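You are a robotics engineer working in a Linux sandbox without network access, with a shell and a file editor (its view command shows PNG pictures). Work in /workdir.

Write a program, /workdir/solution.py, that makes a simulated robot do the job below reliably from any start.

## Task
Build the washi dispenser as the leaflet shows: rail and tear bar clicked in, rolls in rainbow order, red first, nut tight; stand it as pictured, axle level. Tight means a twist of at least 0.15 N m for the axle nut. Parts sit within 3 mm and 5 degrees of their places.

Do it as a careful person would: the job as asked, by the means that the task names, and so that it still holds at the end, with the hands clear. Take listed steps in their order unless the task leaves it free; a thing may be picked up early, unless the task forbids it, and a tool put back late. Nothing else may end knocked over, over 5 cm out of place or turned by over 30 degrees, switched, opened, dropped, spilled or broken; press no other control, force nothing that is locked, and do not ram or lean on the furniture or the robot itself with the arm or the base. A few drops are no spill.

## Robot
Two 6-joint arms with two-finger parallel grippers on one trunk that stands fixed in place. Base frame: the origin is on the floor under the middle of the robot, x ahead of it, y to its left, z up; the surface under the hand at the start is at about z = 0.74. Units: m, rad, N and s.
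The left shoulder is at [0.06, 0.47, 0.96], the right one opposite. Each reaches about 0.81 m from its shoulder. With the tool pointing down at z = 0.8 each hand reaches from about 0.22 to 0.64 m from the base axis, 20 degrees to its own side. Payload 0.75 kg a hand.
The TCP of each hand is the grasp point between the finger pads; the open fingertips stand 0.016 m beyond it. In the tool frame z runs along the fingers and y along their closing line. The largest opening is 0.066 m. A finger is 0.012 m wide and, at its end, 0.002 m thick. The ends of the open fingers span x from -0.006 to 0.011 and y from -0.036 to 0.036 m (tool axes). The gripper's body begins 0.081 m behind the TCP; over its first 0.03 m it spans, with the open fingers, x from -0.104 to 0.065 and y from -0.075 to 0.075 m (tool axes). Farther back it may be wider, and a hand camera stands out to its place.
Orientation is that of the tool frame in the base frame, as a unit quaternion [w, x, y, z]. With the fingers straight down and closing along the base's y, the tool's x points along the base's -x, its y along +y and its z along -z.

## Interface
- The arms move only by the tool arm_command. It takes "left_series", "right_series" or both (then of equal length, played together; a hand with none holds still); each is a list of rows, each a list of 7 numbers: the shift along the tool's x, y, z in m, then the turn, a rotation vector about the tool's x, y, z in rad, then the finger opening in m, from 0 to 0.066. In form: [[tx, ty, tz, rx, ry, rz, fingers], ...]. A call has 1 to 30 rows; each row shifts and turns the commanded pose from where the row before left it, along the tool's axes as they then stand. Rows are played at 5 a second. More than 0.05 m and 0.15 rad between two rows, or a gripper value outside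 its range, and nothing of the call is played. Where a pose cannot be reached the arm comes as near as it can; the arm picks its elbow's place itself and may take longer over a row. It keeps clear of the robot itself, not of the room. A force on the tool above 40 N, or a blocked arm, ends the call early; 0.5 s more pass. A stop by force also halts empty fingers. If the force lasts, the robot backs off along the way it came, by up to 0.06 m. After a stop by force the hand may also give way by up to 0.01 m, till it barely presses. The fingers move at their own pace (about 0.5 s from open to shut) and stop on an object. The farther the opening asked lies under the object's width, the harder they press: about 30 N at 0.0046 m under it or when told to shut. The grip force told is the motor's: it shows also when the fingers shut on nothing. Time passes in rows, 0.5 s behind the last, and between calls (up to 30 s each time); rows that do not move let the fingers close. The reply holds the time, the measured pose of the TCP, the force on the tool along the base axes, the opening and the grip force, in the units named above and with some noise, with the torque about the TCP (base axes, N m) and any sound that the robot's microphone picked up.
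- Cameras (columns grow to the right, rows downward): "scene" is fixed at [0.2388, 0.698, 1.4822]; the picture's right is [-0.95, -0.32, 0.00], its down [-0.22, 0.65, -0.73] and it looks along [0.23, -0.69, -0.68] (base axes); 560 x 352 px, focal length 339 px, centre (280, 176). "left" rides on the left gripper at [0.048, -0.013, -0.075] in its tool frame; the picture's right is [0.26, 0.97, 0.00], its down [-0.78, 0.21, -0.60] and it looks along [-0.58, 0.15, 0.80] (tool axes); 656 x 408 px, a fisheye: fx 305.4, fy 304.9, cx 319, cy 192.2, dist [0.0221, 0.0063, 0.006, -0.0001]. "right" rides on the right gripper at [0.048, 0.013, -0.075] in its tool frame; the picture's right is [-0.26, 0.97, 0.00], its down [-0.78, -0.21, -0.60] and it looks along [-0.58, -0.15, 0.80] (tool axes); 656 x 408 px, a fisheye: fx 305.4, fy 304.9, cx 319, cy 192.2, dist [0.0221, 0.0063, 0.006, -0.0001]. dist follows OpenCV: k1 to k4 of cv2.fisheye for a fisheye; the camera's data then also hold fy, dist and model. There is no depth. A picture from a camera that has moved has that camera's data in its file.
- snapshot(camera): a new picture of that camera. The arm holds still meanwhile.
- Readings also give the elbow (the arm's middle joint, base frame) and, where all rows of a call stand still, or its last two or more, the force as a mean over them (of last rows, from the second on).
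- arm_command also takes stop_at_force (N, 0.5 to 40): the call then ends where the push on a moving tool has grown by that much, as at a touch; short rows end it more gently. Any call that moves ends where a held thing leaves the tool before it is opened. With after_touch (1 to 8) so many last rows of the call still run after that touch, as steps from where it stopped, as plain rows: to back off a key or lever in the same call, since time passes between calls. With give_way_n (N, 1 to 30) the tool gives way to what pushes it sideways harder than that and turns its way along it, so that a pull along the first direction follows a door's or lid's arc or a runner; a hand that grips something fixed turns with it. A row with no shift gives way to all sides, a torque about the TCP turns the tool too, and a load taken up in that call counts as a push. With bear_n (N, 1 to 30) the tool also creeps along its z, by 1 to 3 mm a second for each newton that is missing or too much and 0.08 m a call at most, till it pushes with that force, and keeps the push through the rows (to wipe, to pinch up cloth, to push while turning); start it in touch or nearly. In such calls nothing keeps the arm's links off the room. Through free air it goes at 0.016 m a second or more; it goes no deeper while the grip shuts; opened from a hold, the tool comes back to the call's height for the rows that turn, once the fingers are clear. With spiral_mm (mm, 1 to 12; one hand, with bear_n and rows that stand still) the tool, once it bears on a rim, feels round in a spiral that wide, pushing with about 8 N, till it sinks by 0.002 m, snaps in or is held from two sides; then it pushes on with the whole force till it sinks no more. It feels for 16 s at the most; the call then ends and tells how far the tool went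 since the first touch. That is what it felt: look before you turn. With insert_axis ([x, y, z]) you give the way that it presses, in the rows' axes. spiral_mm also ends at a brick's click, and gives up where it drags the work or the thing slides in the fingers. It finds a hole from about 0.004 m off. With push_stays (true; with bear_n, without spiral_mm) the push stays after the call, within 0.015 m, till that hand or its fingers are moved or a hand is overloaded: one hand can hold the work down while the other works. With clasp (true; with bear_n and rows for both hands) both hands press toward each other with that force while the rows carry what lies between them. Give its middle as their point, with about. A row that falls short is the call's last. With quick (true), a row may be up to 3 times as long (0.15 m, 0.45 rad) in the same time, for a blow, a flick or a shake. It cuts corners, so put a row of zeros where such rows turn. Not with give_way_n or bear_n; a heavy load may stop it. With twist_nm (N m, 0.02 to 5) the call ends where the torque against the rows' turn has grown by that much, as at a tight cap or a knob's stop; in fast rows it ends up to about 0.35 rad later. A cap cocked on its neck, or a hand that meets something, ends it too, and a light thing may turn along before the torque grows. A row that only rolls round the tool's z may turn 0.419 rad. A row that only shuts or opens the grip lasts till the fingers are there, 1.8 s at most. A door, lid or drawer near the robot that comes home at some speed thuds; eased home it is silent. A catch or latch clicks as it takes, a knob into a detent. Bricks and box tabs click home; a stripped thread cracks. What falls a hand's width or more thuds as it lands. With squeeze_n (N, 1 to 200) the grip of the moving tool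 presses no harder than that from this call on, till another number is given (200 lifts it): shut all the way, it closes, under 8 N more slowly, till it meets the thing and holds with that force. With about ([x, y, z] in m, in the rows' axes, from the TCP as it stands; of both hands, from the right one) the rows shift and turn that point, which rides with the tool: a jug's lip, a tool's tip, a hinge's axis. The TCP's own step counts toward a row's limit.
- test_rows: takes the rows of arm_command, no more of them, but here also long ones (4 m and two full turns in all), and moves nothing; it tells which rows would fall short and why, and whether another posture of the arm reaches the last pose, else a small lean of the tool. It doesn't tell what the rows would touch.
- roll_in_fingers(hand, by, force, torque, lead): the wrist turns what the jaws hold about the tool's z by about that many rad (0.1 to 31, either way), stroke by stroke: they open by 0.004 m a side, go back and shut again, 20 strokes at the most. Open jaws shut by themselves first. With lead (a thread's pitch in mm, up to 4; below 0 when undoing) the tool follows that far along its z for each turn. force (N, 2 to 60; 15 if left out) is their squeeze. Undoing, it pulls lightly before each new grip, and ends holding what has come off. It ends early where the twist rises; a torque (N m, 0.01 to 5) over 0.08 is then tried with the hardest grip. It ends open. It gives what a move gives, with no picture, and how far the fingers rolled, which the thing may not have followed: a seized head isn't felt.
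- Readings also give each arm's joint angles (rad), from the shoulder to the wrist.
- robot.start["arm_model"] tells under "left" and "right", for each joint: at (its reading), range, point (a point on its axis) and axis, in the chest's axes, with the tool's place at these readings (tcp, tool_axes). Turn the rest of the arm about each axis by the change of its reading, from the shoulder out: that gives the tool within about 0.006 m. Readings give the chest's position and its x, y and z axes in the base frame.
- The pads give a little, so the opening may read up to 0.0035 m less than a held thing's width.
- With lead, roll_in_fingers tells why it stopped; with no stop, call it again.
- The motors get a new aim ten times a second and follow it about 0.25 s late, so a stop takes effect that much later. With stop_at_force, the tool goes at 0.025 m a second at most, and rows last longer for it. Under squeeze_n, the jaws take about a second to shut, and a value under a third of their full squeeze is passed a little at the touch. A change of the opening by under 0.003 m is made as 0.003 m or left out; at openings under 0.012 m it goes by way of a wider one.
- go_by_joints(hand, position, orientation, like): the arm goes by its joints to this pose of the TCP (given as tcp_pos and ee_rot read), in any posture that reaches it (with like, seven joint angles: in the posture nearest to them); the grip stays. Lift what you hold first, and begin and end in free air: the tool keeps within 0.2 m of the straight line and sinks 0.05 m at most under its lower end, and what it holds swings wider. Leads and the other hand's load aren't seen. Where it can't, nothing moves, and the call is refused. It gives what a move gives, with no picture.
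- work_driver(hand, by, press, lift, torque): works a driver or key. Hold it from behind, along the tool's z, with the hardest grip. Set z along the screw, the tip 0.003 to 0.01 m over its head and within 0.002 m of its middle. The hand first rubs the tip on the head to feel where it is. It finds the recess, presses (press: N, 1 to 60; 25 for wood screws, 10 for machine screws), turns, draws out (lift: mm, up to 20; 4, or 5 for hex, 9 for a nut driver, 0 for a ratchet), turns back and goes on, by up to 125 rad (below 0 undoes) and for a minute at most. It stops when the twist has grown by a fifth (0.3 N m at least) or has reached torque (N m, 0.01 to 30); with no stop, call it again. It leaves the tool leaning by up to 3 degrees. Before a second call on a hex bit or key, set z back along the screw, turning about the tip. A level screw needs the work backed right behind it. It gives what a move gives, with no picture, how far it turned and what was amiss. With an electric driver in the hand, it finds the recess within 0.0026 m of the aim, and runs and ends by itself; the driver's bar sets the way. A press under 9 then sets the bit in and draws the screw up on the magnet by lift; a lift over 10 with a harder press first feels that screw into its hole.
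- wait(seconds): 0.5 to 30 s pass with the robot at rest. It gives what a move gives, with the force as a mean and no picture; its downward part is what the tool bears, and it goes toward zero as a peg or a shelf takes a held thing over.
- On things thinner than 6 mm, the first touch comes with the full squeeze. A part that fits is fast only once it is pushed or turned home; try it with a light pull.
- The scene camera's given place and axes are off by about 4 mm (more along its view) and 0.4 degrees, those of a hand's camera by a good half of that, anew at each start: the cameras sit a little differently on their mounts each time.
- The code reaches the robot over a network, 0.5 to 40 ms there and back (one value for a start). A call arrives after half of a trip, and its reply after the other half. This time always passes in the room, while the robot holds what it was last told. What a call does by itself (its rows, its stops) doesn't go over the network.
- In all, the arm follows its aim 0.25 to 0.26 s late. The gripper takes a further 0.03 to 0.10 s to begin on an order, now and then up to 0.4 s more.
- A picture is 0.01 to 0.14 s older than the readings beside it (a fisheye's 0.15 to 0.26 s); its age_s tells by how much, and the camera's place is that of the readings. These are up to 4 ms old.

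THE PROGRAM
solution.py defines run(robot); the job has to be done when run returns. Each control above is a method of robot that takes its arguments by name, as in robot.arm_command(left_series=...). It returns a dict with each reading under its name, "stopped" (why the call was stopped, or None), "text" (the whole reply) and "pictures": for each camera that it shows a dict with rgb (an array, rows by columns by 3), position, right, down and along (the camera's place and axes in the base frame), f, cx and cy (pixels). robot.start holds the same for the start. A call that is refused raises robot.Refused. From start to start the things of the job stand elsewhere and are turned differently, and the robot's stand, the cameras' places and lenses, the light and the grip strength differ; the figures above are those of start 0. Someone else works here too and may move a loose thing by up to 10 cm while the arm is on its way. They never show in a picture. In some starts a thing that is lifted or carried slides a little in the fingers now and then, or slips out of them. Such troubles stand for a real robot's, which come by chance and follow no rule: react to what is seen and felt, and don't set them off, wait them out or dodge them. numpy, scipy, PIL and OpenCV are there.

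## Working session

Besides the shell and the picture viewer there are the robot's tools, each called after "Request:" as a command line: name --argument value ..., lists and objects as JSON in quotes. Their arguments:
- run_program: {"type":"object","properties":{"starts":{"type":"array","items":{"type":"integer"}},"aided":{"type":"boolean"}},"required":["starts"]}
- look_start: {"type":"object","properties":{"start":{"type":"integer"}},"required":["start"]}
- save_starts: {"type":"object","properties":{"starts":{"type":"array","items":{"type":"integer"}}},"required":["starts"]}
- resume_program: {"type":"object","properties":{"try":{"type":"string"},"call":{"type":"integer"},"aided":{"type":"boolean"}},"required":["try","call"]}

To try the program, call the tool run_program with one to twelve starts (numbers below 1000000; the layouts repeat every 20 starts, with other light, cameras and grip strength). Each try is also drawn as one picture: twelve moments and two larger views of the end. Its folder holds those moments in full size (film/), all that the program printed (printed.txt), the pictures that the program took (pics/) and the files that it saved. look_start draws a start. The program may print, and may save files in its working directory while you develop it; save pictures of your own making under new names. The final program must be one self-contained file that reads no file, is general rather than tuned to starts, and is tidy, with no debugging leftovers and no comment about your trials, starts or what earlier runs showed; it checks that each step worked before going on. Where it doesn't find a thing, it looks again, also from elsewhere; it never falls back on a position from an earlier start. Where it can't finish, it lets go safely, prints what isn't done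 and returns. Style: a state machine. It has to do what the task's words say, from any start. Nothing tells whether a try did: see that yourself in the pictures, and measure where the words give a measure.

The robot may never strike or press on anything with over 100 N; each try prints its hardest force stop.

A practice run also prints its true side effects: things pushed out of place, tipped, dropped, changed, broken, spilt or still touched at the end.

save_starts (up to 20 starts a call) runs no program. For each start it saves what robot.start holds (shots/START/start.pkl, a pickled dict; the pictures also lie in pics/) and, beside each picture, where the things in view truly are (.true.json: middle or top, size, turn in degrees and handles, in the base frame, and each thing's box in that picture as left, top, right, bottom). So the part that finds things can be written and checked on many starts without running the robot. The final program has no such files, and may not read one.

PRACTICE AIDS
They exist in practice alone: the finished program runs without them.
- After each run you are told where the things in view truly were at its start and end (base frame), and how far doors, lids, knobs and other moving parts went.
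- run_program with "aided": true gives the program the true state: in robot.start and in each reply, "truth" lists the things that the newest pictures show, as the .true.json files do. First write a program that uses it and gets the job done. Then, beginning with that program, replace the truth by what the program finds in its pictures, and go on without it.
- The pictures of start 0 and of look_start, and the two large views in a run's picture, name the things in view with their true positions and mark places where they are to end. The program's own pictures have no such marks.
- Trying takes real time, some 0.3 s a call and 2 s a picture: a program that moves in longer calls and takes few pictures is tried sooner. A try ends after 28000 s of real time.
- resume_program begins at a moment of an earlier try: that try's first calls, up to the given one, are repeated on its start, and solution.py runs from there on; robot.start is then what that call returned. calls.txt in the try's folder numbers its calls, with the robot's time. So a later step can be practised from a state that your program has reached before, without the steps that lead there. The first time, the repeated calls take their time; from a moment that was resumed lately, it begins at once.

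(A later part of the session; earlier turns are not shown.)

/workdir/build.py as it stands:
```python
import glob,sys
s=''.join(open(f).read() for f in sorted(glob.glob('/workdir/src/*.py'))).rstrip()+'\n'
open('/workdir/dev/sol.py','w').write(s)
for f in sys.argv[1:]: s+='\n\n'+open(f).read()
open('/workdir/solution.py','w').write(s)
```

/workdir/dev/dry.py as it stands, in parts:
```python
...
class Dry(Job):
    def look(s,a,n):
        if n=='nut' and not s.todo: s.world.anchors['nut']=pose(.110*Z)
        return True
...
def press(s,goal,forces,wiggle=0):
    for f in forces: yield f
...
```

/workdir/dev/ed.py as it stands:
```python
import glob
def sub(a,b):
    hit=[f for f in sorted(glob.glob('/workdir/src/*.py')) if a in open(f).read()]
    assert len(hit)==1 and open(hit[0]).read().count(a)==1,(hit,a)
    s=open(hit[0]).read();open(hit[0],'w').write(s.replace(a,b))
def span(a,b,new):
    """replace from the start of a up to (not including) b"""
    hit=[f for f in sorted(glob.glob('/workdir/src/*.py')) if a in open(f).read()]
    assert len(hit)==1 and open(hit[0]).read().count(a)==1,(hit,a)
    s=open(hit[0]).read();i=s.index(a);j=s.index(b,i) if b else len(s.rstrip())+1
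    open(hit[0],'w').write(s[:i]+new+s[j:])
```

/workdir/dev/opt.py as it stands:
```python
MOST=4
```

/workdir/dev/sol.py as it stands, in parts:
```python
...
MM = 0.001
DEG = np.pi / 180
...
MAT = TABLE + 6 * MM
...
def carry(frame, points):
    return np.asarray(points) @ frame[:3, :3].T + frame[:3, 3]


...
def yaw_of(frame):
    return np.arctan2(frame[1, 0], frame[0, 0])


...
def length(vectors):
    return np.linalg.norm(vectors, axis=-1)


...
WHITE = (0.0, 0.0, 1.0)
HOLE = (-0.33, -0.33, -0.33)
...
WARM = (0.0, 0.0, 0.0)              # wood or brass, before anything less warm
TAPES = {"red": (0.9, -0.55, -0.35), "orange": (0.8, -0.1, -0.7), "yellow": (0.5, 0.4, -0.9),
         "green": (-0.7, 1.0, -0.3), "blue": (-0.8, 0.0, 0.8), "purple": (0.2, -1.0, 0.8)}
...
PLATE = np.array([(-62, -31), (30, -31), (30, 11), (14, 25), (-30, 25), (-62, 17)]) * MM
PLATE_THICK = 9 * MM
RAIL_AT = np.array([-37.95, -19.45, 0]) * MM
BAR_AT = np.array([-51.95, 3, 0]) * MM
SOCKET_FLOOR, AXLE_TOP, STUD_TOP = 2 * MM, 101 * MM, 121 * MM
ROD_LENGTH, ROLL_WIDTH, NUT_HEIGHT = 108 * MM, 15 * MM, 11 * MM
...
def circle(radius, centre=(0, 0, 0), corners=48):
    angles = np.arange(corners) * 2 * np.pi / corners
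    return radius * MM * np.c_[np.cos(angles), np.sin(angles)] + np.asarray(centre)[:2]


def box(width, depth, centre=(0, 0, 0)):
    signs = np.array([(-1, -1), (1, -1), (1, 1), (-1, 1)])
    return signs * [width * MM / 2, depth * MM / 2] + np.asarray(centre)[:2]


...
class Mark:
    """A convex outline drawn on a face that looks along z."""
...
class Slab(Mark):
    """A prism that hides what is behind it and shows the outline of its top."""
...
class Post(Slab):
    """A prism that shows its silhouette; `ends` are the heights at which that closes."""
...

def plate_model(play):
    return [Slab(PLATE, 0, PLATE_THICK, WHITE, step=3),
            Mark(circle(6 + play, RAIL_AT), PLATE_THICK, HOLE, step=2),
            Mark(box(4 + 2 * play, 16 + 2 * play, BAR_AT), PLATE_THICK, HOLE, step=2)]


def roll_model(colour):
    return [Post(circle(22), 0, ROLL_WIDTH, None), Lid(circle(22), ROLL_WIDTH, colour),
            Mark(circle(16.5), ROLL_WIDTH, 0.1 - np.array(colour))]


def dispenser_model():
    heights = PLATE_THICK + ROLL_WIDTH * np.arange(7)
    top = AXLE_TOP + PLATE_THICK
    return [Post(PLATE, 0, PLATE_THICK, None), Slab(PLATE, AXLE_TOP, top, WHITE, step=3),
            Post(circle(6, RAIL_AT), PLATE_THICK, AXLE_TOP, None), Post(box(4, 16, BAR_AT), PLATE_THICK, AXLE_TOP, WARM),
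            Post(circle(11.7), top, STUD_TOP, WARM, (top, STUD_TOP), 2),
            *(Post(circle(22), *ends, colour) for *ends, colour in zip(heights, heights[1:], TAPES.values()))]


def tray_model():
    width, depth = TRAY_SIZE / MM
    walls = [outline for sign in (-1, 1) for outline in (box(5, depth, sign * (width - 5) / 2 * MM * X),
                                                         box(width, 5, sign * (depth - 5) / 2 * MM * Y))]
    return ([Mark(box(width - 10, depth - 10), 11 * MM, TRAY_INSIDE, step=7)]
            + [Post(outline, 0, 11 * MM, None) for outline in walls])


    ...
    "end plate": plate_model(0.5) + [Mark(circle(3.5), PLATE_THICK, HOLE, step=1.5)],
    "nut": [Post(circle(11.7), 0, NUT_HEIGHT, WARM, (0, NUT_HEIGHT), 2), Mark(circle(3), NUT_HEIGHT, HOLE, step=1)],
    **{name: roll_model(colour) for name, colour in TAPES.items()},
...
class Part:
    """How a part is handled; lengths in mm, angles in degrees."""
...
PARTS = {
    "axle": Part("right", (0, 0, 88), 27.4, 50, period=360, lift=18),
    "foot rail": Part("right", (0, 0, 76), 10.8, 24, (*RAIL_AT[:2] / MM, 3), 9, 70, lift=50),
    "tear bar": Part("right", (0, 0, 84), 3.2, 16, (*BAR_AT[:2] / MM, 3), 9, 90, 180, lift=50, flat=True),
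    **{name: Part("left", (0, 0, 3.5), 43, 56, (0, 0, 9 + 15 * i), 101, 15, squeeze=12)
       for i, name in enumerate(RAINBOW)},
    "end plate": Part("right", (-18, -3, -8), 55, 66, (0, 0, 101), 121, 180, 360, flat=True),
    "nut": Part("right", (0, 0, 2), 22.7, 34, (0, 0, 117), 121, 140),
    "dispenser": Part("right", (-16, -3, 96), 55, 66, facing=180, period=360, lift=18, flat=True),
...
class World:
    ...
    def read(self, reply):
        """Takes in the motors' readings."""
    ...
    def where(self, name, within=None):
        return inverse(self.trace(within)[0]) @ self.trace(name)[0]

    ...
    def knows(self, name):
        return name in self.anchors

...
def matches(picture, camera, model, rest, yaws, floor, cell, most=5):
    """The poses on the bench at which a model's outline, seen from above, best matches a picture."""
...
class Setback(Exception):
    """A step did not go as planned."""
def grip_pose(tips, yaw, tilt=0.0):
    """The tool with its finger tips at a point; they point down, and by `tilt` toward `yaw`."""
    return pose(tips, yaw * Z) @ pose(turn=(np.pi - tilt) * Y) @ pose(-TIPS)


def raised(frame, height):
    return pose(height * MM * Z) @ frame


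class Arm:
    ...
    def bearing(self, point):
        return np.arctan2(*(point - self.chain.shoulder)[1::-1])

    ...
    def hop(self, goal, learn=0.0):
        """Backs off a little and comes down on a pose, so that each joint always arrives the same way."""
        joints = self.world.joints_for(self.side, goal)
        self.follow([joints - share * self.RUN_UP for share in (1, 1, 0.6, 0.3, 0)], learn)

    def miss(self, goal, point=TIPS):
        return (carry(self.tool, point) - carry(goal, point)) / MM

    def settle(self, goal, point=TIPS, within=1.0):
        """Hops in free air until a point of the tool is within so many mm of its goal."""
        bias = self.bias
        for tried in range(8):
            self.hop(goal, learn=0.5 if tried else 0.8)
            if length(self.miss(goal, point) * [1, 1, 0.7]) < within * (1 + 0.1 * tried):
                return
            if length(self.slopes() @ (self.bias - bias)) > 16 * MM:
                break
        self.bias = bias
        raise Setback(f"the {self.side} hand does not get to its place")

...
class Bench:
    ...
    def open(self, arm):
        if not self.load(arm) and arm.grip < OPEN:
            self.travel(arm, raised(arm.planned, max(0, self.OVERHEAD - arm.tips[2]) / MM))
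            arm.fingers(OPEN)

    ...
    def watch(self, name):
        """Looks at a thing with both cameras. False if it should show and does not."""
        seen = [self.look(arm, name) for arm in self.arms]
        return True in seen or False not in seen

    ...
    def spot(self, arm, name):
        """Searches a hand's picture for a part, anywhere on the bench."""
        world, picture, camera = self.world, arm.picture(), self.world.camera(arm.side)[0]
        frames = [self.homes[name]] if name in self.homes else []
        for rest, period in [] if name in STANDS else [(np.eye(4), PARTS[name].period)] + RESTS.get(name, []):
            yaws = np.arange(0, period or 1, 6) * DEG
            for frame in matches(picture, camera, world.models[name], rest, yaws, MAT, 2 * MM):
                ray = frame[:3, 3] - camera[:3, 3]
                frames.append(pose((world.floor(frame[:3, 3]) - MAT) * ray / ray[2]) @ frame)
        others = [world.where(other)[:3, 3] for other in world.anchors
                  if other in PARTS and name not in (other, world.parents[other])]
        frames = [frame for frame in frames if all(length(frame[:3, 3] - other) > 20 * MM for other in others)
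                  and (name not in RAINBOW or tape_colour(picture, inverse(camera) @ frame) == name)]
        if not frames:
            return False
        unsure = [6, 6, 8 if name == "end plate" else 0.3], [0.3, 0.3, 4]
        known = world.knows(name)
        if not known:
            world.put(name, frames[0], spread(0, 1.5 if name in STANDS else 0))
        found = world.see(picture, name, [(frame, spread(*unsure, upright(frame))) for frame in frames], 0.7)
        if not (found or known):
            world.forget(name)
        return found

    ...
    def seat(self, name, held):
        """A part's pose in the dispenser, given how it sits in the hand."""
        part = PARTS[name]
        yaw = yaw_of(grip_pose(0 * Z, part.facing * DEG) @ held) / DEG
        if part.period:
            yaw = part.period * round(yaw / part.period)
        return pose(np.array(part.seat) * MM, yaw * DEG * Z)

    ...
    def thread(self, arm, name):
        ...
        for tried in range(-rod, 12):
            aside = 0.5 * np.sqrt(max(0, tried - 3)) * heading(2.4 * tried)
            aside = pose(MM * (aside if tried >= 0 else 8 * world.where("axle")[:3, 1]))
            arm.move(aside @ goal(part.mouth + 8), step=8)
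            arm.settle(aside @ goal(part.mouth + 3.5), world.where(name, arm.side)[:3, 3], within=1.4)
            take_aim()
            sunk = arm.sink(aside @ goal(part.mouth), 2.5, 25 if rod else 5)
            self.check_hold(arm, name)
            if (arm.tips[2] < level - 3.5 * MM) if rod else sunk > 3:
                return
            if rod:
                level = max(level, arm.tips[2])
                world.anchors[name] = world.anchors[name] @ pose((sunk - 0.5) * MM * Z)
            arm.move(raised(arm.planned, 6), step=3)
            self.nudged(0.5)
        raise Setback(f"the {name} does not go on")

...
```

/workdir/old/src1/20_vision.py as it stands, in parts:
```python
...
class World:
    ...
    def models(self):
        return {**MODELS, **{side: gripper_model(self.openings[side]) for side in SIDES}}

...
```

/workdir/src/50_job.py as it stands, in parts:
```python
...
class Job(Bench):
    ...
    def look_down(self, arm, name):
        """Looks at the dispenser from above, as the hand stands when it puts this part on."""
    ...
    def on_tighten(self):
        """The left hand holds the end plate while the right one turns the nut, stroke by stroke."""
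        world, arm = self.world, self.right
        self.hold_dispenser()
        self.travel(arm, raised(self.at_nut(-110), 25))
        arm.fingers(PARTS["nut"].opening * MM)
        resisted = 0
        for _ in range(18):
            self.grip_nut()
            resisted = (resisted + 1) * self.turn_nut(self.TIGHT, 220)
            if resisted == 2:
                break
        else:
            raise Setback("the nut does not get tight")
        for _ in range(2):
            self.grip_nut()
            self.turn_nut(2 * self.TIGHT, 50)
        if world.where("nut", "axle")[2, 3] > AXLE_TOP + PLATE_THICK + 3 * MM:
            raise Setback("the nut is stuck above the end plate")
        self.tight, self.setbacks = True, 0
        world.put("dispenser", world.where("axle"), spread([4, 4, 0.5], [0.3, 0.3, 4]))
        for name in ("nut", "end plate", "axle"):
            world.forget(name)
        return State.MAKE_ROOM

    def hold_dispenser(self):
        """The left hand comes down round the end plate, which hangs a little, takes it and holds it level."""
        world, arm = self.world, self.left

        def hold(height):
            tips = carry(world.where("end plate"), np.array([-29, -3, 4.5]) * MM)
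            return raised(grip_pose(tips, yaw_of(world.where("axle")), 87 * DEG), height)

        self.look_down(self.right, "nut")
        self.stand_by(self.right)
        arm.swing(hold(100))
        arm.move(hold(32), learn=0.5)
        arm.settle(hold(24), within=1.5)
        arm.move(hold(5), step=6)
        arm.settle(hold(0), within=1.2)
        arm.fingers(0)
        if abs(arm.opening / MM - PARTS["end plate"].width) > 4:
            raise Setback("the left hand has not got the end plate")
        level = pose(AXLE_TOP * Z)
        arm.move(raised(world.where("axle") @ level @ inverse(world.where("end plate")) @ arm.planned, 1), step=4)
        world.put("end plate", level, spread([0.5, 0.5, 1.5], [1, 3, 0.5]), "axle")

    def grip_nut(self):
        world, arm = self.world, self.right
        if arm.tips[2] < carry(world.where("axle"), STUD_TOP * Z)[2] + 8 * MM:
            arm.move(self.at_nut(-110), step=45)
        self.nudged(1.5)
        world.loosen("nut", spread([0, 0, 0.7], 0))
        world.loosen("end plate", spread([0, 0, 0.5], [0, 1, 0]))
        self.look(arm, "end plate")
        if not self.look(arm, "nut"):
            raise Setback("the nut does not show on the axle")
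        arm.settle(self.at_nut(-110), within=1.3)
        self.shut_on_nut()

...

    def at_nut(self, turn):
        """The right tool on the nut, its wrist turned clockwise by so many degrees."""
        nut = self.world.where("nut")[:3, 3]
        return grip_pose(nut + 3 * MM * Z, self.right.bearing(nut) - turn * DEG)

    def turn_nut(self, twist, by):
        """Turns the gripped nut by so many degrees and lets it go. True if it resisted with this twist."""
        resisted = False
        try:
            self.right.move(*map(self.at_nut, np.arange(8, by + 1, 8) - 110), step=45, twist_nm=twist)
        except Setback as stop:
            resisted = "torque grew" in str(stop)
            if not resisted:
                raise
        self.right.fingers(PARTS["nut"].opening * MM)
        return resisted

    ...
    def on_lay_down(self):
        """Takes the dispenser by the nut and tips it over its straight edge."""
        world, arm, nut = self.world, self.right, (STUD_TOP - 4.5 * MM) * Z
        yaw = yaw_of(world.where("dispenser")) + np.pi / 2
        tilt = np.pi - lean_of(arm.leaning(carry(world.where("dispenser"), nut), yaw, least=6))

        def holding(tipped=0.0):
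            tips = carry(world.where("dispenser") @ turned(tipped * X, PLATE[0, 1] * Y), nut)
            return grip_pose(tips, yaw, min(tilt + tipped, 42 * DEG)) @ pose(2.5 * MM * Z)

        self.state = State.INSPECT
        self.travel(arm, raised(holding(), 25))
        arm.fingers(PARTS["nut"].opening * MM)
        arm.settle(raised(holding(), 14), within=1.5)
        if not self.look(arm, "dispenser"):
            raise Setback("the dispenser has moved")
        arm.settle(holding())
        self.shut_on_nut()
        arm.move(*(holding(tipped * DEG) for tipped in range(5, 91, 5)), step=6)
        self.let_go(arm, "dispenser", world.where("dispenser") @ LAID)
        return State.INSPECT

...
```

```bash
cd /workdir/dev; python3 - <<'E'
from ed import *
sub('''        for tried in range(8):
            self.hop(goal, learn=0.5 if tried else 0.8)
            if length(self.miss(goal, point) * [1, 1, 0.7]) < within * (1 + 0.1 * tried):''','''        for tried in range(12):
            self.hop(goal, learn=max(0.3, 0.8 - 0.25 * tried))
            if length(self.miss(goal, point) * [1, 1, 0.6]) < within * (1 + 0.1 * tried):''')
sub('"nut": Part("right", (0, 0, 2), 22.7, 34, (0, 0, 117), 121, 140),','"nut": Part("right", (0, 0, 2), 22.7, 34, (0, 0, 116), 121, 140),')
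sub("if rod else sunk > 3:","if rod else sunk > min(3, (part.mouth - part.seat[2]) / 3):")
span("def dispenser_model():","def tray_model",'''def dispenser_model():
    heights = PLATE_THICK + ROLL_WIDTH * np.arange(7)
    return [Post(PLATE, 0, PLATE_THICK, None), *plate_model(0.5, AXLE_TOP), *nut_model(AXLE_TOP + PLATE_THICK),
            Post(circle(6, RAIL_AT), PLATE_THICK, AXLE_TOP, None), Post(box(4, 16, BAR_AT), PLATE_THICK, AXLE_TOP, WARM),
            *(Post(circle(22), *ends, colour) for *ends, colour in zip(heights, heights[1:], TAPES.values()))]


''')
span("def plate_model(play):","def roll_model",'''def plate_model(play, bottom=0.0):
    top = bottom + PLATE_THICK
    return [Slab(PLATE, bottom, top, WHITE, step=3), Mark(circle(6 + play, RAIL_AT), top, HOLE, step=2),
            Mark(box(4 + 2 * play, 16 + 2 * play, BAR_AT), top, HOLE, step=2)]


def nut_model(bottom=0.0):
    ends = bottom, bottom + NUT_HEIGHT
    return [Post(circle(11.7), *ends, WARM, ends, 2), Mark(circle(3), ends[1], HOLE, step=1)]


''')
sub('''"nut": [Post(circle(11.7), 0, NUT_HEIGHT, WARM, (0, NUT_HEIGHT), 2), Mark(circle(3), NUT_HEIGHT, HOLE, step=1)],''','''"nut": nut_model(),''')
sub('''        if not self.look(arm, "dispenser"):
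            raise''','''        if not self.watch("dispenser"):
            raise''')
span('''        """The left hand comes down round the end plate''','''        self.look_down(self.right, "nut")''','''        """The left hand comes down round the end plate, takes it beside the axle and bears on it lightly."""
        world, arm = self.world, self.left

        def hold(height):
            tips = carry(world.where("end plate"), np.array([-14, -3, 4.5]) * MM)
            return raised(grip_pose(tips, yaw_of(world.where("axle")), 87 * DEG), height)

''')
span('''        if abs(arm.opening / MM - PARTS["end plate"].width) > 4:''','''    def grip_nut''','''        list(arm.press(arm.tool, [1.5]))

''')
sub('''        world, arm = self.world, self.right
        if arm.tips[2] < carry''','''        world, arm = self.world, self.right
        if abs(self.left.opening / MM - PARTS["end plate"].width) > 2.5:
            raise Setback("the left hand has not got the end plate")
        if arm.tips[2] < carry''')
s=open('../src/50_job.py').read()
s=s.replace("self.at_nut(-110)","self.at_nut()").replace("def at_nut(self, turn):","def at_nut(self, turn=0):")
s=s.replace("self.right.bearing(nut) - turn * DEG)","self.right.bearing(nut) + (45 - turn) * DEG)")
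s=s.replace("np.arange(8, by + 1, 8) - 110)","range(8, by + 1, 8))").replace("self.turn_nut(self.TIGHT, 220)","self.turn_nut(self.TIGHT, 208)")
s=s.replace("its wrist turned clockwise by so many degrees.","so many degrees into a clockwise stroke.")
open('../src/50_job.py','w').write(s)
sub('''            for frame in matches(picture, camera, world.models[name], rest, yaws, MAT, 2 * MM):''','''            for frame in matches(picture, camera, world.models["dispenser" if roofed else name], rest, yaws, MAT, 2 * MM):''')
sub('''        frames = [self.homes[name]] if name in self.homes else []
''','''        frames = [self.homes[name]] if name in self.homes else []
        roofed = world.knows("end plate") and world.parents["end plate"] == name
''')
E
cd ..
echo "MOST=5" > dev/opt.py; python3 build.py dev/trace.py dev/opt.py; cd dev; python3 dry.py 0 3
```

```text
0 [ 0.41 -0.03] 290 2155 14s ax12 fo12 te20 re16 or16 ye16 gr16 bl16 pu16 en0 nu4 di36 j5 -1.08 TIGHTEN low 0.05 MAKE_ROOM j3 0.62 FETCH:end j6 0.3 TIGHTEN j4 2.11 INSPECT -dq -0.37 FETCH:end gap 0.01 TIGHTEN body 0.22 SURVEY:fo
3 [ 0.33 -0.01] 289 2080 9s ax32 fo4 te12 re0 or0 ye0 gr0 bl0 pu0 en0 nu0 di20 j5 -1.24 MAKE_ROOM low 0.05 MAKE_ROOM j3 0.79 INSPECT j6 0.3 TIGHTEN j4 2.17 INSPECT -dq -0.26 FETCH:red gap 0.01 TIGHTEN body 0.15 INSPECT
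```

Request:
run_program --starts '[1,4,6,7,9,10,12,14,15,17,18,19]' --aided true

```text
start 1: the program ran to its end; ended at 1235 s after 736 calls; force stops 0; side effects: wd end is still touched; picture: runs/035_start1/film.png
truly, at the start (base frame, m): dispenser axle middle [0.398, -0.081, 0.8], turned 158.0 degrees; red striped washi roll middle [0.455, 0.24, 0.753], turned -1.0 degrees; orange striped washi roll middle [0.524, 0.243, 0.753], turned 100.0 degrees; yellow striped washi roll middle [0.503, 0.128, 0.753], turned 162.0 degrees; green striped washi roll middle [0.317, 0.327, 0.753], turned 37.0 degrees; blue striped washi roll middle [0.416, 0.32, 0.753], turned 56.0 degrees; purple striped washi roll middle [0.348, 0.14, 0.753], turned 91.0 degrees; end plate middle [0.387, -0.279, 0.762], turned -94.0 degrees; tear bar middle [0.501, -0.371, 0.8], turned -94.0 degrees; foot rail middle [0.508, -0.273, 0.8], turned -94.0 degrees; axle nut middle [0.465, -0.281, 0.751], turned -101.0 degrees; dispenser parts tray middle [0.435, -0.318, 0.755], turned -94.0 degrees; tape tray middle [0.422, 0.227, 0.745], turned -92.0 degrees; dispenser leaflet middle [0.72, -0.076, 0.873], turned -91.0 degrees
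truly, at the end (base frame, m): dispenser axle middle [0.356, 0.003, 0.801], turned -45.0 degrees; red striped washi roll middle [0.369, -0.007, 0.757], turned -2.0 degrees; orange striped washi roll middle [0.37, -0.006, 0.772], turned 101.0 degrees; yellow striped washi roll middle [0.37, -0.006, 0.787], turned -169.0 degrees; green striped washi roll middle [0.37, -0.005, 0.802], turned 48.0 degrees; blue striped washi roll middle [0.37, -0.005, 0.817], turned 100.0 degrees; end plate middle [0.357, 0.003, 0.846], turned -46.0 degrees; tear bar middle [0.335, 0.033, 0.796], turned -44.0 degrees; foot rail middle [0.329, 0.007, 0.797], turned -99.0 degrees; axle nut middle [0.37, -0.005, 0.856], turned -149.0 degrees; tape tray middle [0.422, 0.227, 0.745], turned -92.0 degrees; dispenser parts tray middle [0.434, -0.318, 0.755], turned -94.0 degrees; dispenser leaflet middle [0.72, -0.076, 0.873], turned -91.0 degrees
halt

start 4: the program ran to its end; ended at 1006 s after 638 calls; force stops 0; side effects: none; picture: runs/035_start4/film.png
truly, at the start (base frame, m): dispenser axle middle [0.531, -0.043, 0.8], turned 6.0 degrees; red striped washi roll middle [0.542, 0.205, 0.753], turned 90.0 degrees; orange striped washi roll middle [0.384, 0.223, 0.753], turned 16.0 degrees; yellow striped washi roll middle [0.542, 0.127, 0.753], turned 90.0 degrees; green striped washi roll middle [0.462, 0.264, 0.753], turned 85.0 degrees; blue striped washi roll middle [0.583, 0.268, 0.753], turned -70.0 degrees; purple striped washi roll middle [0.393, 0.138, 0.753], turned -157.0 degrees; end plate middle [0.434, -0.274, 0.762], turned -83.0 degrees; tear bar middle [0.564, -0.342, 0.8], turned -83.0 degrees; foot rail middle [0.551, -0.244, 0.8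], turned -83.0 degrees; axle nut middle [0.614, -0.398, 0.751], turned -40.0 degrees; dispenser parts tray middle [0.488, -0.303, 0.755], turned -83.0 degrees; tape tray middle [0.492, 0.205, 0.745], turned -90.0 degrees
truly, at the end (base frame, m): dispenser axle middle [0.413, -0.006, 0.768], turned -87.0 degrees; red striped washi roll middle [0.457, -0.02, 0.771], turned 93.0 degrees; orange striped washi roll middle [0.442, -0.021, 0.771], turned -88.0 degrees; yellow striped washi roll middle [0.427, -0.022, 0.771], turned 93.0 degrees; green striped washi roll middle [0.412, -0.022, 0.771], turned 93.0 degrees; blue striped washi roll middle [0.397, -0.023, 0.771], turned -87.0 degrees; purple striped washi roll middle [0.382, -0.024, 0.771], turned 79.0 degrees; end plate middle [0.368, -0.009, 0.768], turned -87.0 degrees; tear bar middle [0.415, 0.03, 0.774], turned -87.0 degrees; foot rail middle [0.416, 0.015, 0.752], turned -87.0 degrees; axle nut middle [0.359, -0.025, 0.771], turned -87.0 degrees; tape tray middle [0.492, 0.205, 0.745], turned -90.0 degrees; dispenser parts tray middle [0.487, -0.303, 0.755], turned -83.0 degrees
The dispenser is built and stands with its axle level.

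start 6: the program ran to its end; ended at 975 s after 633 calls; force stops 0; side effects: none; picture: runs/035_start6/film.png
truly, at the start (base frame, m): dispenser axle middle [0.404, 0.048, 0.8], turned 22.0 degrees; red striped washi roll middle [0.45, 0.263, 0.753], turned 85.0 degrees; orange striped washi roll middle [0.366, 0.284, 0.753], turned -108.0 degrees; yellow striped washi roll middle [0.48, 0.194, 0.753], turned -24.0 degrees; green striped washi roll middle [0.357, 0.348, 0.753], turned 85.0 degrees; blue striped washi roll middle [0.513, 0.351, 0.753], turned 100.0 degrees; purple striped washi roll middle [0.289, 0.195, 0.753], turned -139.0 degrees; end plate middle [0.325, -0.273, 0.762], turned -91.0 degrees; tear bar middle [0.443, -0.362, 0.8], turned -91.0 degrees; foot rail middle [0.445, -0.261, 0.8], turned -91.0 degrees; axle nut middle [0.305, -0.196, 0.751], turned -148.0 degrees; tape tray middle [0.4, 0.267, 0.745], turned -95.0 degrees; dispenser parts tray middle [0.374, -0.31, 0.755], turned -91.0 degrees; dispenser leaflet middle [0.681, -0.022, 0.873], turned -95.0 degrees
truly, at the end (base frame, m): dispenser axle middle [0.351, -0.012, 0.769], turned -90.0 degrees; red striped washi roll middle [0.395, -0.028, 0.771], turned 90.0 degrees; orange striped washi roll middle [0.38, -0.029, 0.771], turned -90.0 degrees; yellow striped washi roll middle [0.365, -0.028, 0.771], turned -90.0 degrees; green striped washi roll middle [0.35, -0.029, 0.771], turned 90.0 degrees; blue striped washi roll middle [0.334, -0.028, 0.771], turned 90.0 degrees; purple striped washi roll middle [0.319, -0.028, 0.771], turned 14.0 degrees; end plate middle [0.306, -0.012, 0.768], turned -90.0 degrees; tear bar middle [0.356,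 0.024, 0.774], turned -90.0 degrees; foot rail middle [0.356, 0.009, 0.752], turned -90.0 degrees; axle nut middle [0.296, -0.028, 0.772], turned 90.0 degrees; dispenser parts tray middle [0.373, -0.31, 0.755], turned -91.0 degrees; tape tray middle [0.4, 0.267, 0.745], turned -95.0 degrees
The dispenser is built and stands with its axle level.

start 7: the program ran to its end; ended at 1241 s after 757 calls; force stops 0; side effects: none; picture: runs/035_start7/film.png
truly, at the start (base frame, m): dispenser axle middle [0.305, -0.04, 0.8], turned 105.0 degrees; red striped washi roll middle [0.468, 0.339, 0.753], turned -117.0 degrees; orange striped washi roll middle [0.316, 0.303, 0.753], turned -147.0 degrees; yellow striped washi roll middle [0.498, 0.246, 0.753], turned -91.0 degrees; green striped washi roll middle [0.276, 0.402, 0.753], turned 9.0 degrees; blue striped washi roll middle [0.445, 0.419, 0.753], turned 106.0 degrees; purple striped washi roll middle [0.395, 0.246, 0.753], turned 8.0 degrees; end plate middle [0.338, -0.242, 0.762], turned -90.0 degrees; tear bar middle [0.459, -0.327, 0.8], turned -90.0 degrees; foot rail middle [0.458, -0.228, 0.8], turned -90.0 degrees; axle nut middle [0.406, -0.192, 0.751], turned 150.0 degrees; tape tray middle [0.397, 0.32, 0.745], turned -84.0 degrees; dispenser parts tray middle [0.389, -0.278, 0.755], turned -90.0 degrees; dispenser leaflet middle [0.679, 0.041, 0.873], turned -91.0 degrees
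truly, at the end (base frame, m): dispenser axle middle [0.342, -0.022, 0.769], turned -91.0 degrees; red striped washi roll middle [0.386, -0.039, 0.771], turned -92.0 degrees; orange striped washi roll middle [0.371, -0.038, 0.771], turned 89.0 degrees; yellow striped washi roll middle [0.356, -0.038, 0.771], turned -91.0 degrees; green striped washi roll middle [0.341, -0.038, 0.771], turned -91.0 degrees; blue striped washi roll middle [0.326, -0.037, 0.771], turned 89.0 degrees; purple striped washi roll middle [0.311, -0.037, 0.771], turned -91.0 degrees; end plate middle [0.298, -0.021, 0.768], turned -91.0 degrees; tear bar middle [0.348, 0.014, 0.774], turned -91.0 degrees; foot rail middle [0.347, 0.0, 0.752], turned -91.0 degrees; axle nut middle [0.287, -0.037, 0.772], turned 89.0 degrees; dispenser parts tray middle [0.387, -0.278, 0.755], turned -90.0 degrees; tape tray middle [0.396, 0.32, 0.745], turned -84.0 degrees
The dispenser is built and stands with its axle level.

start 9: the program ran to its end; ended at 1017 s after 641 calls; force stops 0; side effects: none; picture: runs/035_start9/film.png
truly, at the start (base frame, m): dispenser axle middle [0.35, -0.016, 0.8], turned -74.0 degrees; red striped washi roll middle [0.274, 0.258, 0.753], turned 98.0 degrees; orange striped washi roll middle [0.297, 0.327, 0.753], turned -164.0 degrees; yellow striped washi roll middle [0.516, 0.387, 0.753], turned 67.0 degrees; green striped washi roll middle [0.379, 0.349, 0.753], turned -156.0 degrees; blue striped washi roll middle [0.436, 0.429, 0.753], turned 35.0 degrees; purple striped washi roll middle [0.37, 0.246, 0.753], turned -8.0 degrees; end plate middle [0.352, -0.193, 0.762], turned -97.0 degrees; tear bar middle [0.461, -0.291, 0.8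], turned -97.0 degrees; foot rail middle [0.472, -0.193, 0.8], turned -97.0 degrees; axle nut middle [0.511, -0.214, 0.751], turned -116.0 degrees; dispenser parts tray middle [0.397, -0.234, 0.755], turned -97.0 degrees; tape tray middle [0.396, 0.331, 0.745], turned -97.0 degrees; dispenser leaflet middle [0.695, 0.085, 0.873], turned -98.0 degrees
truly, at the end (base frame, m): dispenser axle middle [0.346, -0.013, 0.769], turned -89.0 degrees; red striped washi roll middle [0.39, -0.028, 0.771], turned 91.0 degrees; orange striped washi roll middle [0.374, -0.028, 0.771], turned 91.0 degrees; yellow striped washi roll middle [0.359, -0.028, 0.771], turned 89.0 degrees; green striped washi roll middle [0.344, -0.029, 0.771], turned 91.0 degrees; blue striped washi roll middle [0.329, -0.029, 0.771], turned 90.0 degrees; purple striped washi roll middle [0.314, -0.029, 0.771], turned -89.0 degrees; end plate middle [0.301, -0.013, 0.768], turned -89.0 degrees; tear bar middle [0.35, 0.024, 0.774], turned -89.0 degrees; foot rail middle [0.35, 0.009, 0.752], turned -90.0 degrees; axle nut middle [0.291, -0.029, 0.772], turned 91.0 degrees; dispenser parts tray middle [0.397, -0.234, 0.755], turned -97.0 degrees; tape tray middle [0.396, 0.331, 0.745], turned -97.0 degrees
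The dispenser is built and stands with its axle level.

start 10: the program ran to its end; ended at 1392 s after 824 calls; force stops 0; side effects: none; picture: runs/035_start10/film.png
truly, at the start (base frame, m): dispenser axle middle [0.414, -0.024, 0.8], turned -27.0 degrees; red striped washi roll middle [0.407, 0.298, 0.753], turned 165.0 degrees; orange striped washi roll middle [0.378, 0.384, 0.753], turned -82.0 degrees; yellow striped washi roll middle [0.508, 0.297, 0.753], turned 165.0 degrees; green striped washi roll middle [0.301, 0.397, 0.753], turned 107.0 degrees; blue striped washi roll middle [0.445, 0.383, 0.753], turned 90.0 degrees; purple striped washi roll middle [0.344, 0.206, 0.753], turned 10.0 degrees; end plate middle [0.356, -0.222, 0.762], turned -91.0 degrees; tear bar middle [0.474, -0.309, 0.8], turned -91.0 degrees; foot rail middle [0.476, -0.21, 0.8], turned -91.0 degrees; axle nut middle [0.294, -0.211, 0.751], turned 91.0 degrees; dispenser parts tray middle [0.405, -0.259, 0.755], turned -91.0 degrees; tape tray middle [0.395, 0.305, 0.745], turned -90.0 degrees; dispenser leaflet middle [0.698, 0.036, 0.873], turned -91.0 degrees
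truly, at the end (base frame, m): dispenser axle middle [0.346, -0.013, 0.768], turned -88.0 degrees; red striped washi roll middle [0.39, -0.028, 0.77], turned 91.0 degrees; orange striped washi roll middle [0.374, -0.028, 0.77], turned -89.0 degrees; yellow striped washi roll middle [0.359, -0.029, 0.771], turned 91.0 degrees; green striped washi roll middle [0.344, -0.029, 0.771], turned 91.0 degrees; blue striped washi roll middle [0.329, -0.029, 0.771], turned 91.0 degrees; purple striped washi roll middle [0.314, -0.03, 0.771], turned -84.0 degrees; end plate middle [0.301, -0.014, 0.768], turned -88.0 degrees; tear bar middle [0.349, 0.023, 0.774], turned -88.0 degrees; foot rail middle [0.35, 0.009, 0.752], turned -89.0 degrees; axle nut middle [0.291, -0.03, 0.772], turned -88.0 degrees; dispenser parts tray middle [0.404, -0.259, 0.755], turned -91.0 degrees; tape tray middle [0.395, 0.305, 0.745], turned -90.0 degrees
The dispenser is built and stands with its axle level.

start 12: the program ran to its end; ended at 990 s after 617 calls; force stops 0; side effects: none; picture: runs/035_start12/film.png
truly, at the start (base frame, m): dispenser axle middle [0.347, -0.034, 0.8], turned -53.0 degrees; red striped washi roll middle [0.495, 0.255, 0.753], turned 90.0 degrees; orange striped washi roll middle [0.395, 0.255, 0.753], turned 90.0 degrees; yellow striped washi roll middle [0.506, 0.162, 0.753], turned 159.0 degrees; green striped washi roll middle [0.387, 0.354, 0.753], turned -97.0 degrees; blue striped washi roll middle [0.519, 0.348, 0.753], turned 110.0 degrees; purple striped washi roll middle [0.348, 0.19, 0.753], turned -39.0 degrees; end plate middle [0.403, -0.285, 0.762], turned -95.0 degrees; tear bar middle [0.515, -0.38, 0.8],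 turned -95.0 degrees; foot rail middle [0.523, -0.282, 0.8], turned -95.0 degrees; axle nut middle [0.474, -0.394, 0.751], turned 28.0 degrees; tape tray middle [0.445, 0.255, 0.745], turned -90.0 degrees; dispenser parts tray middle [0.449, -0.325, 0.755], turned -95.0 degrees
truly, at the end (base frame, m): dispenser axle middle [0.379, -0.019, 0.769], turned -91.0 degrees; red striped washi roll middle [0.423, -0.035, 0.771], turned 89.0 degrees; orange striped washi roll middle [0.408, -0.035, 0.771], turned 89.0 degrees; yellow striped washi roll middle [0.393, -0.035, 0.771], turned 89.0 degrees; green striped washi roll middle [0.378, -0.035, 0.771], turned -91.0 degrees; blue striped washi roll middle [0.362, -0.034, 0.771], turned 89.0 degrees; purple striped washi roll middle [0.347, -0.034, 0.771], turned -91.0 degrees; end plate middle [0.334, -0.018, 0.768], turned -91.0 degrees; tear bar middle [0.384, 0.017, 0.774], turned -91.0 degrees; foot rail middle [0.384, 0.003, 0.752], turned -90.0 degrees; axle nut middle [0.324, -0.034, 0.772], turned -91.0 degrees; tape tray middle [0.445, 0.255, 0.745], turned -90.0 degrees; dispenser parts tray middle [0.449, -0.325, 0.755], turned -95.0 degrees
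The dispenser is built and stands with its axle level.

start 14: the program ran to its end; ended at 1076 s after 684 calls; force stops 0; side effects: none; picture: runs/035_start14/film.png
truly, at the start (base frame, m): dispenser axle middle [0.512, -0.032, 0.8], turned -49.0 degrees; red striped washi roll middle [0.449, 0.283, 0.753], turned 59.0 degrees; orange striped washi roll middle [0.523, 0.272, 0.753], turned 81.0 degrees; yellow striped washi roll middle [0.52, 0.19, 0.753], turned -160.0 degrees; green striped washi roll middle [0.39, 0.372, 0.753], turned 82.0 degrees; blue striped washi roll middle [0.521, 0.345, 0.753], turned 159.0 degrees; purple striped washi roll middle [0.378, 0.306, 0.753], turned 0.0 degrees; end plate middle [0.391, -0.23, 0.762], turned -97.0 degrees; tear bar middle [0.499, -0.332, 0.8], turned -97.0 degrees; foot rail middle [0.512, -0.231, 0.8], turned -97.0 degrees; axle nut middle [0.328, -0.155, 0.751], turned -155.0 degrees; tape tray middle [0.429, 0.288, 0.745], turned -98.0 degrees; dispenser parts tray middle [0.436, -0.272, 0.755], turned -97.0 degrees
truly, at the end (base frame, m): dispenser axle middle [0.358, -0.004, 0.769], turned -93.0 degrees; red striped washi roll middle [0.4, -0.022, 0.771], turned 88.0 degrees; orange striped washi roll middle [0.385, -0.021, 0.771], turned 88.0 degrees; yellow striped washi roll middle [0.37, -0.021, 0.771], turned 87.0 degrees; green striped washi roll middle [0.355, -0.02, 0.771], turned 88.0 degrees; blue striped washi roll middle [0.34, -0.019, 0.771], turned 87.0 degrees; purple striped washi roll middle [0.325, -0.018, 0.771], turned -93.0 degrees; end plate middle [0.313, -0.002, 0.768], turned -93.0 degrees; tear bar middle [0.364, 0.032, 0.774], turned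 -93.0 degrees; foot rail middle [0.363, 0.017, 0.752], turned -92.0 degrees; axle nut middle [0.302, -0.017, 0.772], turned 87.0 degrees; dispenser parts tray middle [0.435, -0.273, 0.755], turned -97.0 degrees; tape tray middle [0.429, 0.288, 0.745], turned -98.0 degrees
The dispenser is built and stands with its axle level.

start 15: the program ran to its end; ended at 1186 s after 752 calls; force stops 0; side effects: none; picture: runs/035_start15/film.png
truly, at the start (base frame, m): dispenser axle middle [0.402, 0.009, 0.8], turned 21.0 degrees; red striped washi roll middle [0.522, 0.299, 0.753], turned -96.0 degrees; orange striped washi roll middle [0.409, 0.244, 0.753], turned -154.0 degrees; yellow striped washi roll middle [0.503, 0.172, 0.753], turned 113.0 degrees; green striped washi roll middle [0.31, 0.347, 0.753], turned -103.0 degrees; blue striped washi roll middle [0.441, 0.338, 0.753], turned -85.0 degrees; purple striped washi roll middle [0.325, 0.168, 0.753], turned -174.0 degrees; end plate middle [0.38, -0.242, 0.762], turned -83.0 degrees; tear bar middle [0.509, -0.312, 0.8], turned -83.0 degrees; foot rail middle [0.497, -0.214, 0.8], turned -83.0 degrees; axle nut middle [0.467, -0.227, 0.751], turned -177.0 degrees; tape tray middle [0.424, 0.257, 0.745], turned -84.0 degrees; dispenser parts tray middle [0.433, -0.272, 0.755], turned -83.0 degrees; dispenser leaflet middle [0.734, 0.023, 0.873], turned -90.0 degrees
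truly, at the end (base frame, m): dispenser axle middle [0.36, -0.006, 0.769], turned -89.0 degrees; red striped washi roll middle [0.404, -0.021, 0.771], turned -89.0 degrees; orange striped washi roll middle [0.388, -0.021, 0.771], turned 91.0 degrees; yellow striped washi roll middle [0.373, -0.021, 0.771], turned 91.0 degrees; green striped washi roll middle [0.358, -0.022, 0.771], turned 91.0 degrees; blue striped washi roll middle [0.343, -0.022, 0.771], turned -89.0 degrees; purple striped washi roll middle [0.328, -0.023, 0.771], turned 91.0 degrees; end plate middle [0.315, -0.007, 0.768], turned -89.0 degrees; tear bar middle [0.363, 0.03, 0.774], turned -89.0 degrees; foot rail middle [0.364, 0.016, 0.752], turned -89.0 degrees; axle nut middle [0.305, -0.023, 0.772], turned 91.0 degrees; tape tray middle [0.424, 0.257, 0.745], turned -84.0 degrees; dispenser parts tray middle [0.433, -0.272, 0.755], turned -83.0 degrees
The dispenser is built and stands with its axle level.

start 17: the program ran to its end; ended at 996 s after 635 calls; force stops 0; side effects: none; picture: runs/035_start17/film.png
truly, at the start (base frame, m): dispenser axle middle [0.525, 0.021, 0.8], turned -92.0 degrees; red striped washi roll middle [0.443, 0.346, 0.753], turned 52.0 degrees; orange striped washi roll middle [0.302, 0.265, 0.753], turned 20.0 degrees; yellow striped washi roll middle [0.392, 0.252, 0.753], turned 169.0 degrees; green striped washi roll middle [0.302, 0.19, 0.753], turned -43.0 degrees; blue striped washi roll middle [0.528, 0.284, 0.753], turned -104.0 degrees; purple striped washi roll middle [0.392, 0.178, 0.753], turned 147.0 degrees; end plate middle [0.399, -0.225, 0.762], turned -92.0 degrees; tear bar middle [0.516, -0.314, 0.8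], turned -92.0 degrees; foot rail middle [0.52, -0.215, 0.8], turned -92.0 degrees; axle nut middle [0.545, -0.167, 0.751], turned -149.0 degrees; tape tray middle [0.413, 0.251, 0.745], turned -93.0 degrees; dispenser parts tray middle [0.448, -0.262, 0.755], turned -92.0 degrees
truly, at the end (base frame, m): dispenser axle middle [0.376, -0.021, 0.769], turned -90.0 degrees; red striped washi roll middle [0.42, -0.037, 0.771], turned 90.0 degrees; orange striped washi roll middle [0.405, -0.037, 0.771], turned -90.0 degrees; yellow striped washi roll middle [0.389, -0.037, 0.771], turned 91.0 degrees; green striped washi roll middle [0.374, -0.037, 0.771], turned -90.0 degrees; blue striped washi roll middle [0.358, -0.037, 0.771], turned -90.0 degrees; purple striped washi roll middle [0.343, -0.037, 0.771], turned 90.0 degrees; end plate middle [0.331, -0.021, 0.768], turned -90.0 degrees; tear bar middle [0.38, 0.015, 0.774], turned -90.0 degrees; foot rail middle [0.38, 0.001, 0.752], turned -90.0 degrees; axle nut middle [0.321, -0.037, 0.772], turned 90.0 degrees; tape tray middle [0.413, 0.251, 0.745], turned -93.0 degrees; dispenser parts tray middle [0.448, -0.262, 0.755], turned -92.0 degrees
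The dispenser is built and stands with its axle level.

start 18: the program ran to its end; ended at 1015 s after 632 calls; force stops 0; side effects: none; picture: runs/035_start18/film.png
truly, at the start (base frame, m): dispenser axle middle [0.533, -0.029, 0.8], turned -131.0 degrees; red striped washi roll middle [0.56, 0.285, 0.753], turned 88.0 degrees; orange striped washi roll middle [0.428, 0.281, 0.753], turned 92.0 degrees; yellow striped washi roll middle [0.489, 0.289, 0.753], turned 98.0 degrees; green striped washi roll middle [0.496, 0.378, 0.753], turned 147.0 degrees; blue striped washi roll middle [0.579, 0.345, 0.753], turned 94.0 degrees; purple striped washi roll middle [0.466, 0.208, 0.753], turned 5.0 degrees; end plate middle [0.428, -0.261, 0.762], turned -82.0 degrees; tear bar middle [0.558, -0.329, 0.8], turned -82.0 degrees; foot rail middle [0.545, -0.231, 0.8], turned -82.0 degrees; axle nut middle [0.523, -0.392, 0.751], turned -131.0 degrees; tape tray middle [0.478, 0.283, 0.745], turned -88.0 degrees; dispenser parts tray middle [0.482, -0.29, 0.755], turned -82.0 degrees
truly, at the end (base frame, m): dispenser axle middle [0.415, -0.017, 0.769], turned -89.0 degrees; red striped washi roll middle [0.459, -0.032, 0.771], turned 91.0 degrees; orange striped washi roll middle [0.444, -0.032, 0.771], turned 90.0 degrees; yellow striped washi roll middle [0.429, -0.033, 0.771], turned 91.0 degrees; green striped washi roll middle [0.414, -0.033, 0.771], turned 90.0 degrees; blue striped washi roll middle [0.399, -0.033, 0.771], turned 91.0 degrees; purple striped washi roll middle [0.384, -0.033, 0.771], turned -90.0 degrees; end plate middle [0.371, -0.017, 0.768], turned -89.0 degrees; tear bar middle [0.42, 0.019, 0.774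], turned -89.0 degrees; foot rail middle [0.42, 0.005, 0.752], turned -89.0 degrees; axle nut middle [0.361, -0.033, 0.772], turned -89.0 degrees; dispenser parts tray middle [0.482, -0.29, 0.755], turned -82.0 degrees; tape tray middle [0.478, 0.283, 0.745], turned -88.0 degrees
The dispenser is built and stands with its axle level.

start 19: the program ran to its end; ended at 1030 s after 642 calls; force stops 0; side effects: none; picture: runs/035_start19/film.png
truly, at the start (base frame, m): dispenser axle middle [0.375, 0.04, 0.8], turned -115.0 degrees; red striped washi roll middle [0.456, 0.289, 0.753], turned -162.0 degrees; orange striped washi roll middle [0.482, 0.216, 0.753], turned -135.0 degrees; yellow striped washi roll middle [0.569, 0.195, 0.753], turned 39.0 degrees; green striped washi roll middle [0.417, 0.391, 0.753], turned 63.0 degrees; blue striped washi roll middle [0.532, 0.376, 0.753], turned 102.0 degrees; purple striped washi roll middle [0.557, 0.29, 0.753], turned 68.0 degrees; end plate middle [0.397, -0.199, 0.762], turned -92.0 degrees; tear bar middle [0.514, -0.288, 0.8], turned -92.0 degrees; foot rail middle [0.518, -0.189, 0.8], turned -92.0 degrees; axle nut middle [0.501, -0.338, 0.751], turned -170.0 degrees; dispenser parts tray middle [0.446, -0.237, 0.755], turned -92.0 degrees; tape tray middle [0.458, 0.289, 0.745], turned -90.0 degrees; dispenser leaflet middle [0.713, 0.03, 0.873], turned -90.0 degrees
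truly, at the end (base frame, m): dispenser axle middle [0.378, -0.019, 0.769], turned -91.0 degrees; red striped washi roll middle [0.422, -0.036, 0.771], turned 89.0 degrees; orange striped washi roll middle [0.407, -0.035, 0.771], turned 79.0 degrees; yellow striped washi roll middle [0.392, -0.035, 0.771], turned -92.0 degrees; green striped washi roll middle [0.377, -0.035, 0.771], turned 90.0 degrees; blue striped washi roll middle [0.361, -0.035, 0.771], turned 90.0 degrees; purple striped washi roll middle [0.346, -0.035, 0.771], turned 91.0 degrees; end plate middle [0.333, -0.019, 0.768], turned -91.0 degrees; tear bar middle [0.383, 0.017, 0.774], turned -91.0 degrees; foot rail middle [0.383, 0.003, 0.752], turned -90.0 degrees; axle nut middle [0.323, -0.034, 0.772], turned 90.0 degrees; dispenser parts tray middle [0.446, -0.236, 0.755], turned -92.0 degrees; tape tray middle [0.458, 0.289, 0.745], turned -90.0 degrees
The dispenser is built and stands with its axle level.
```

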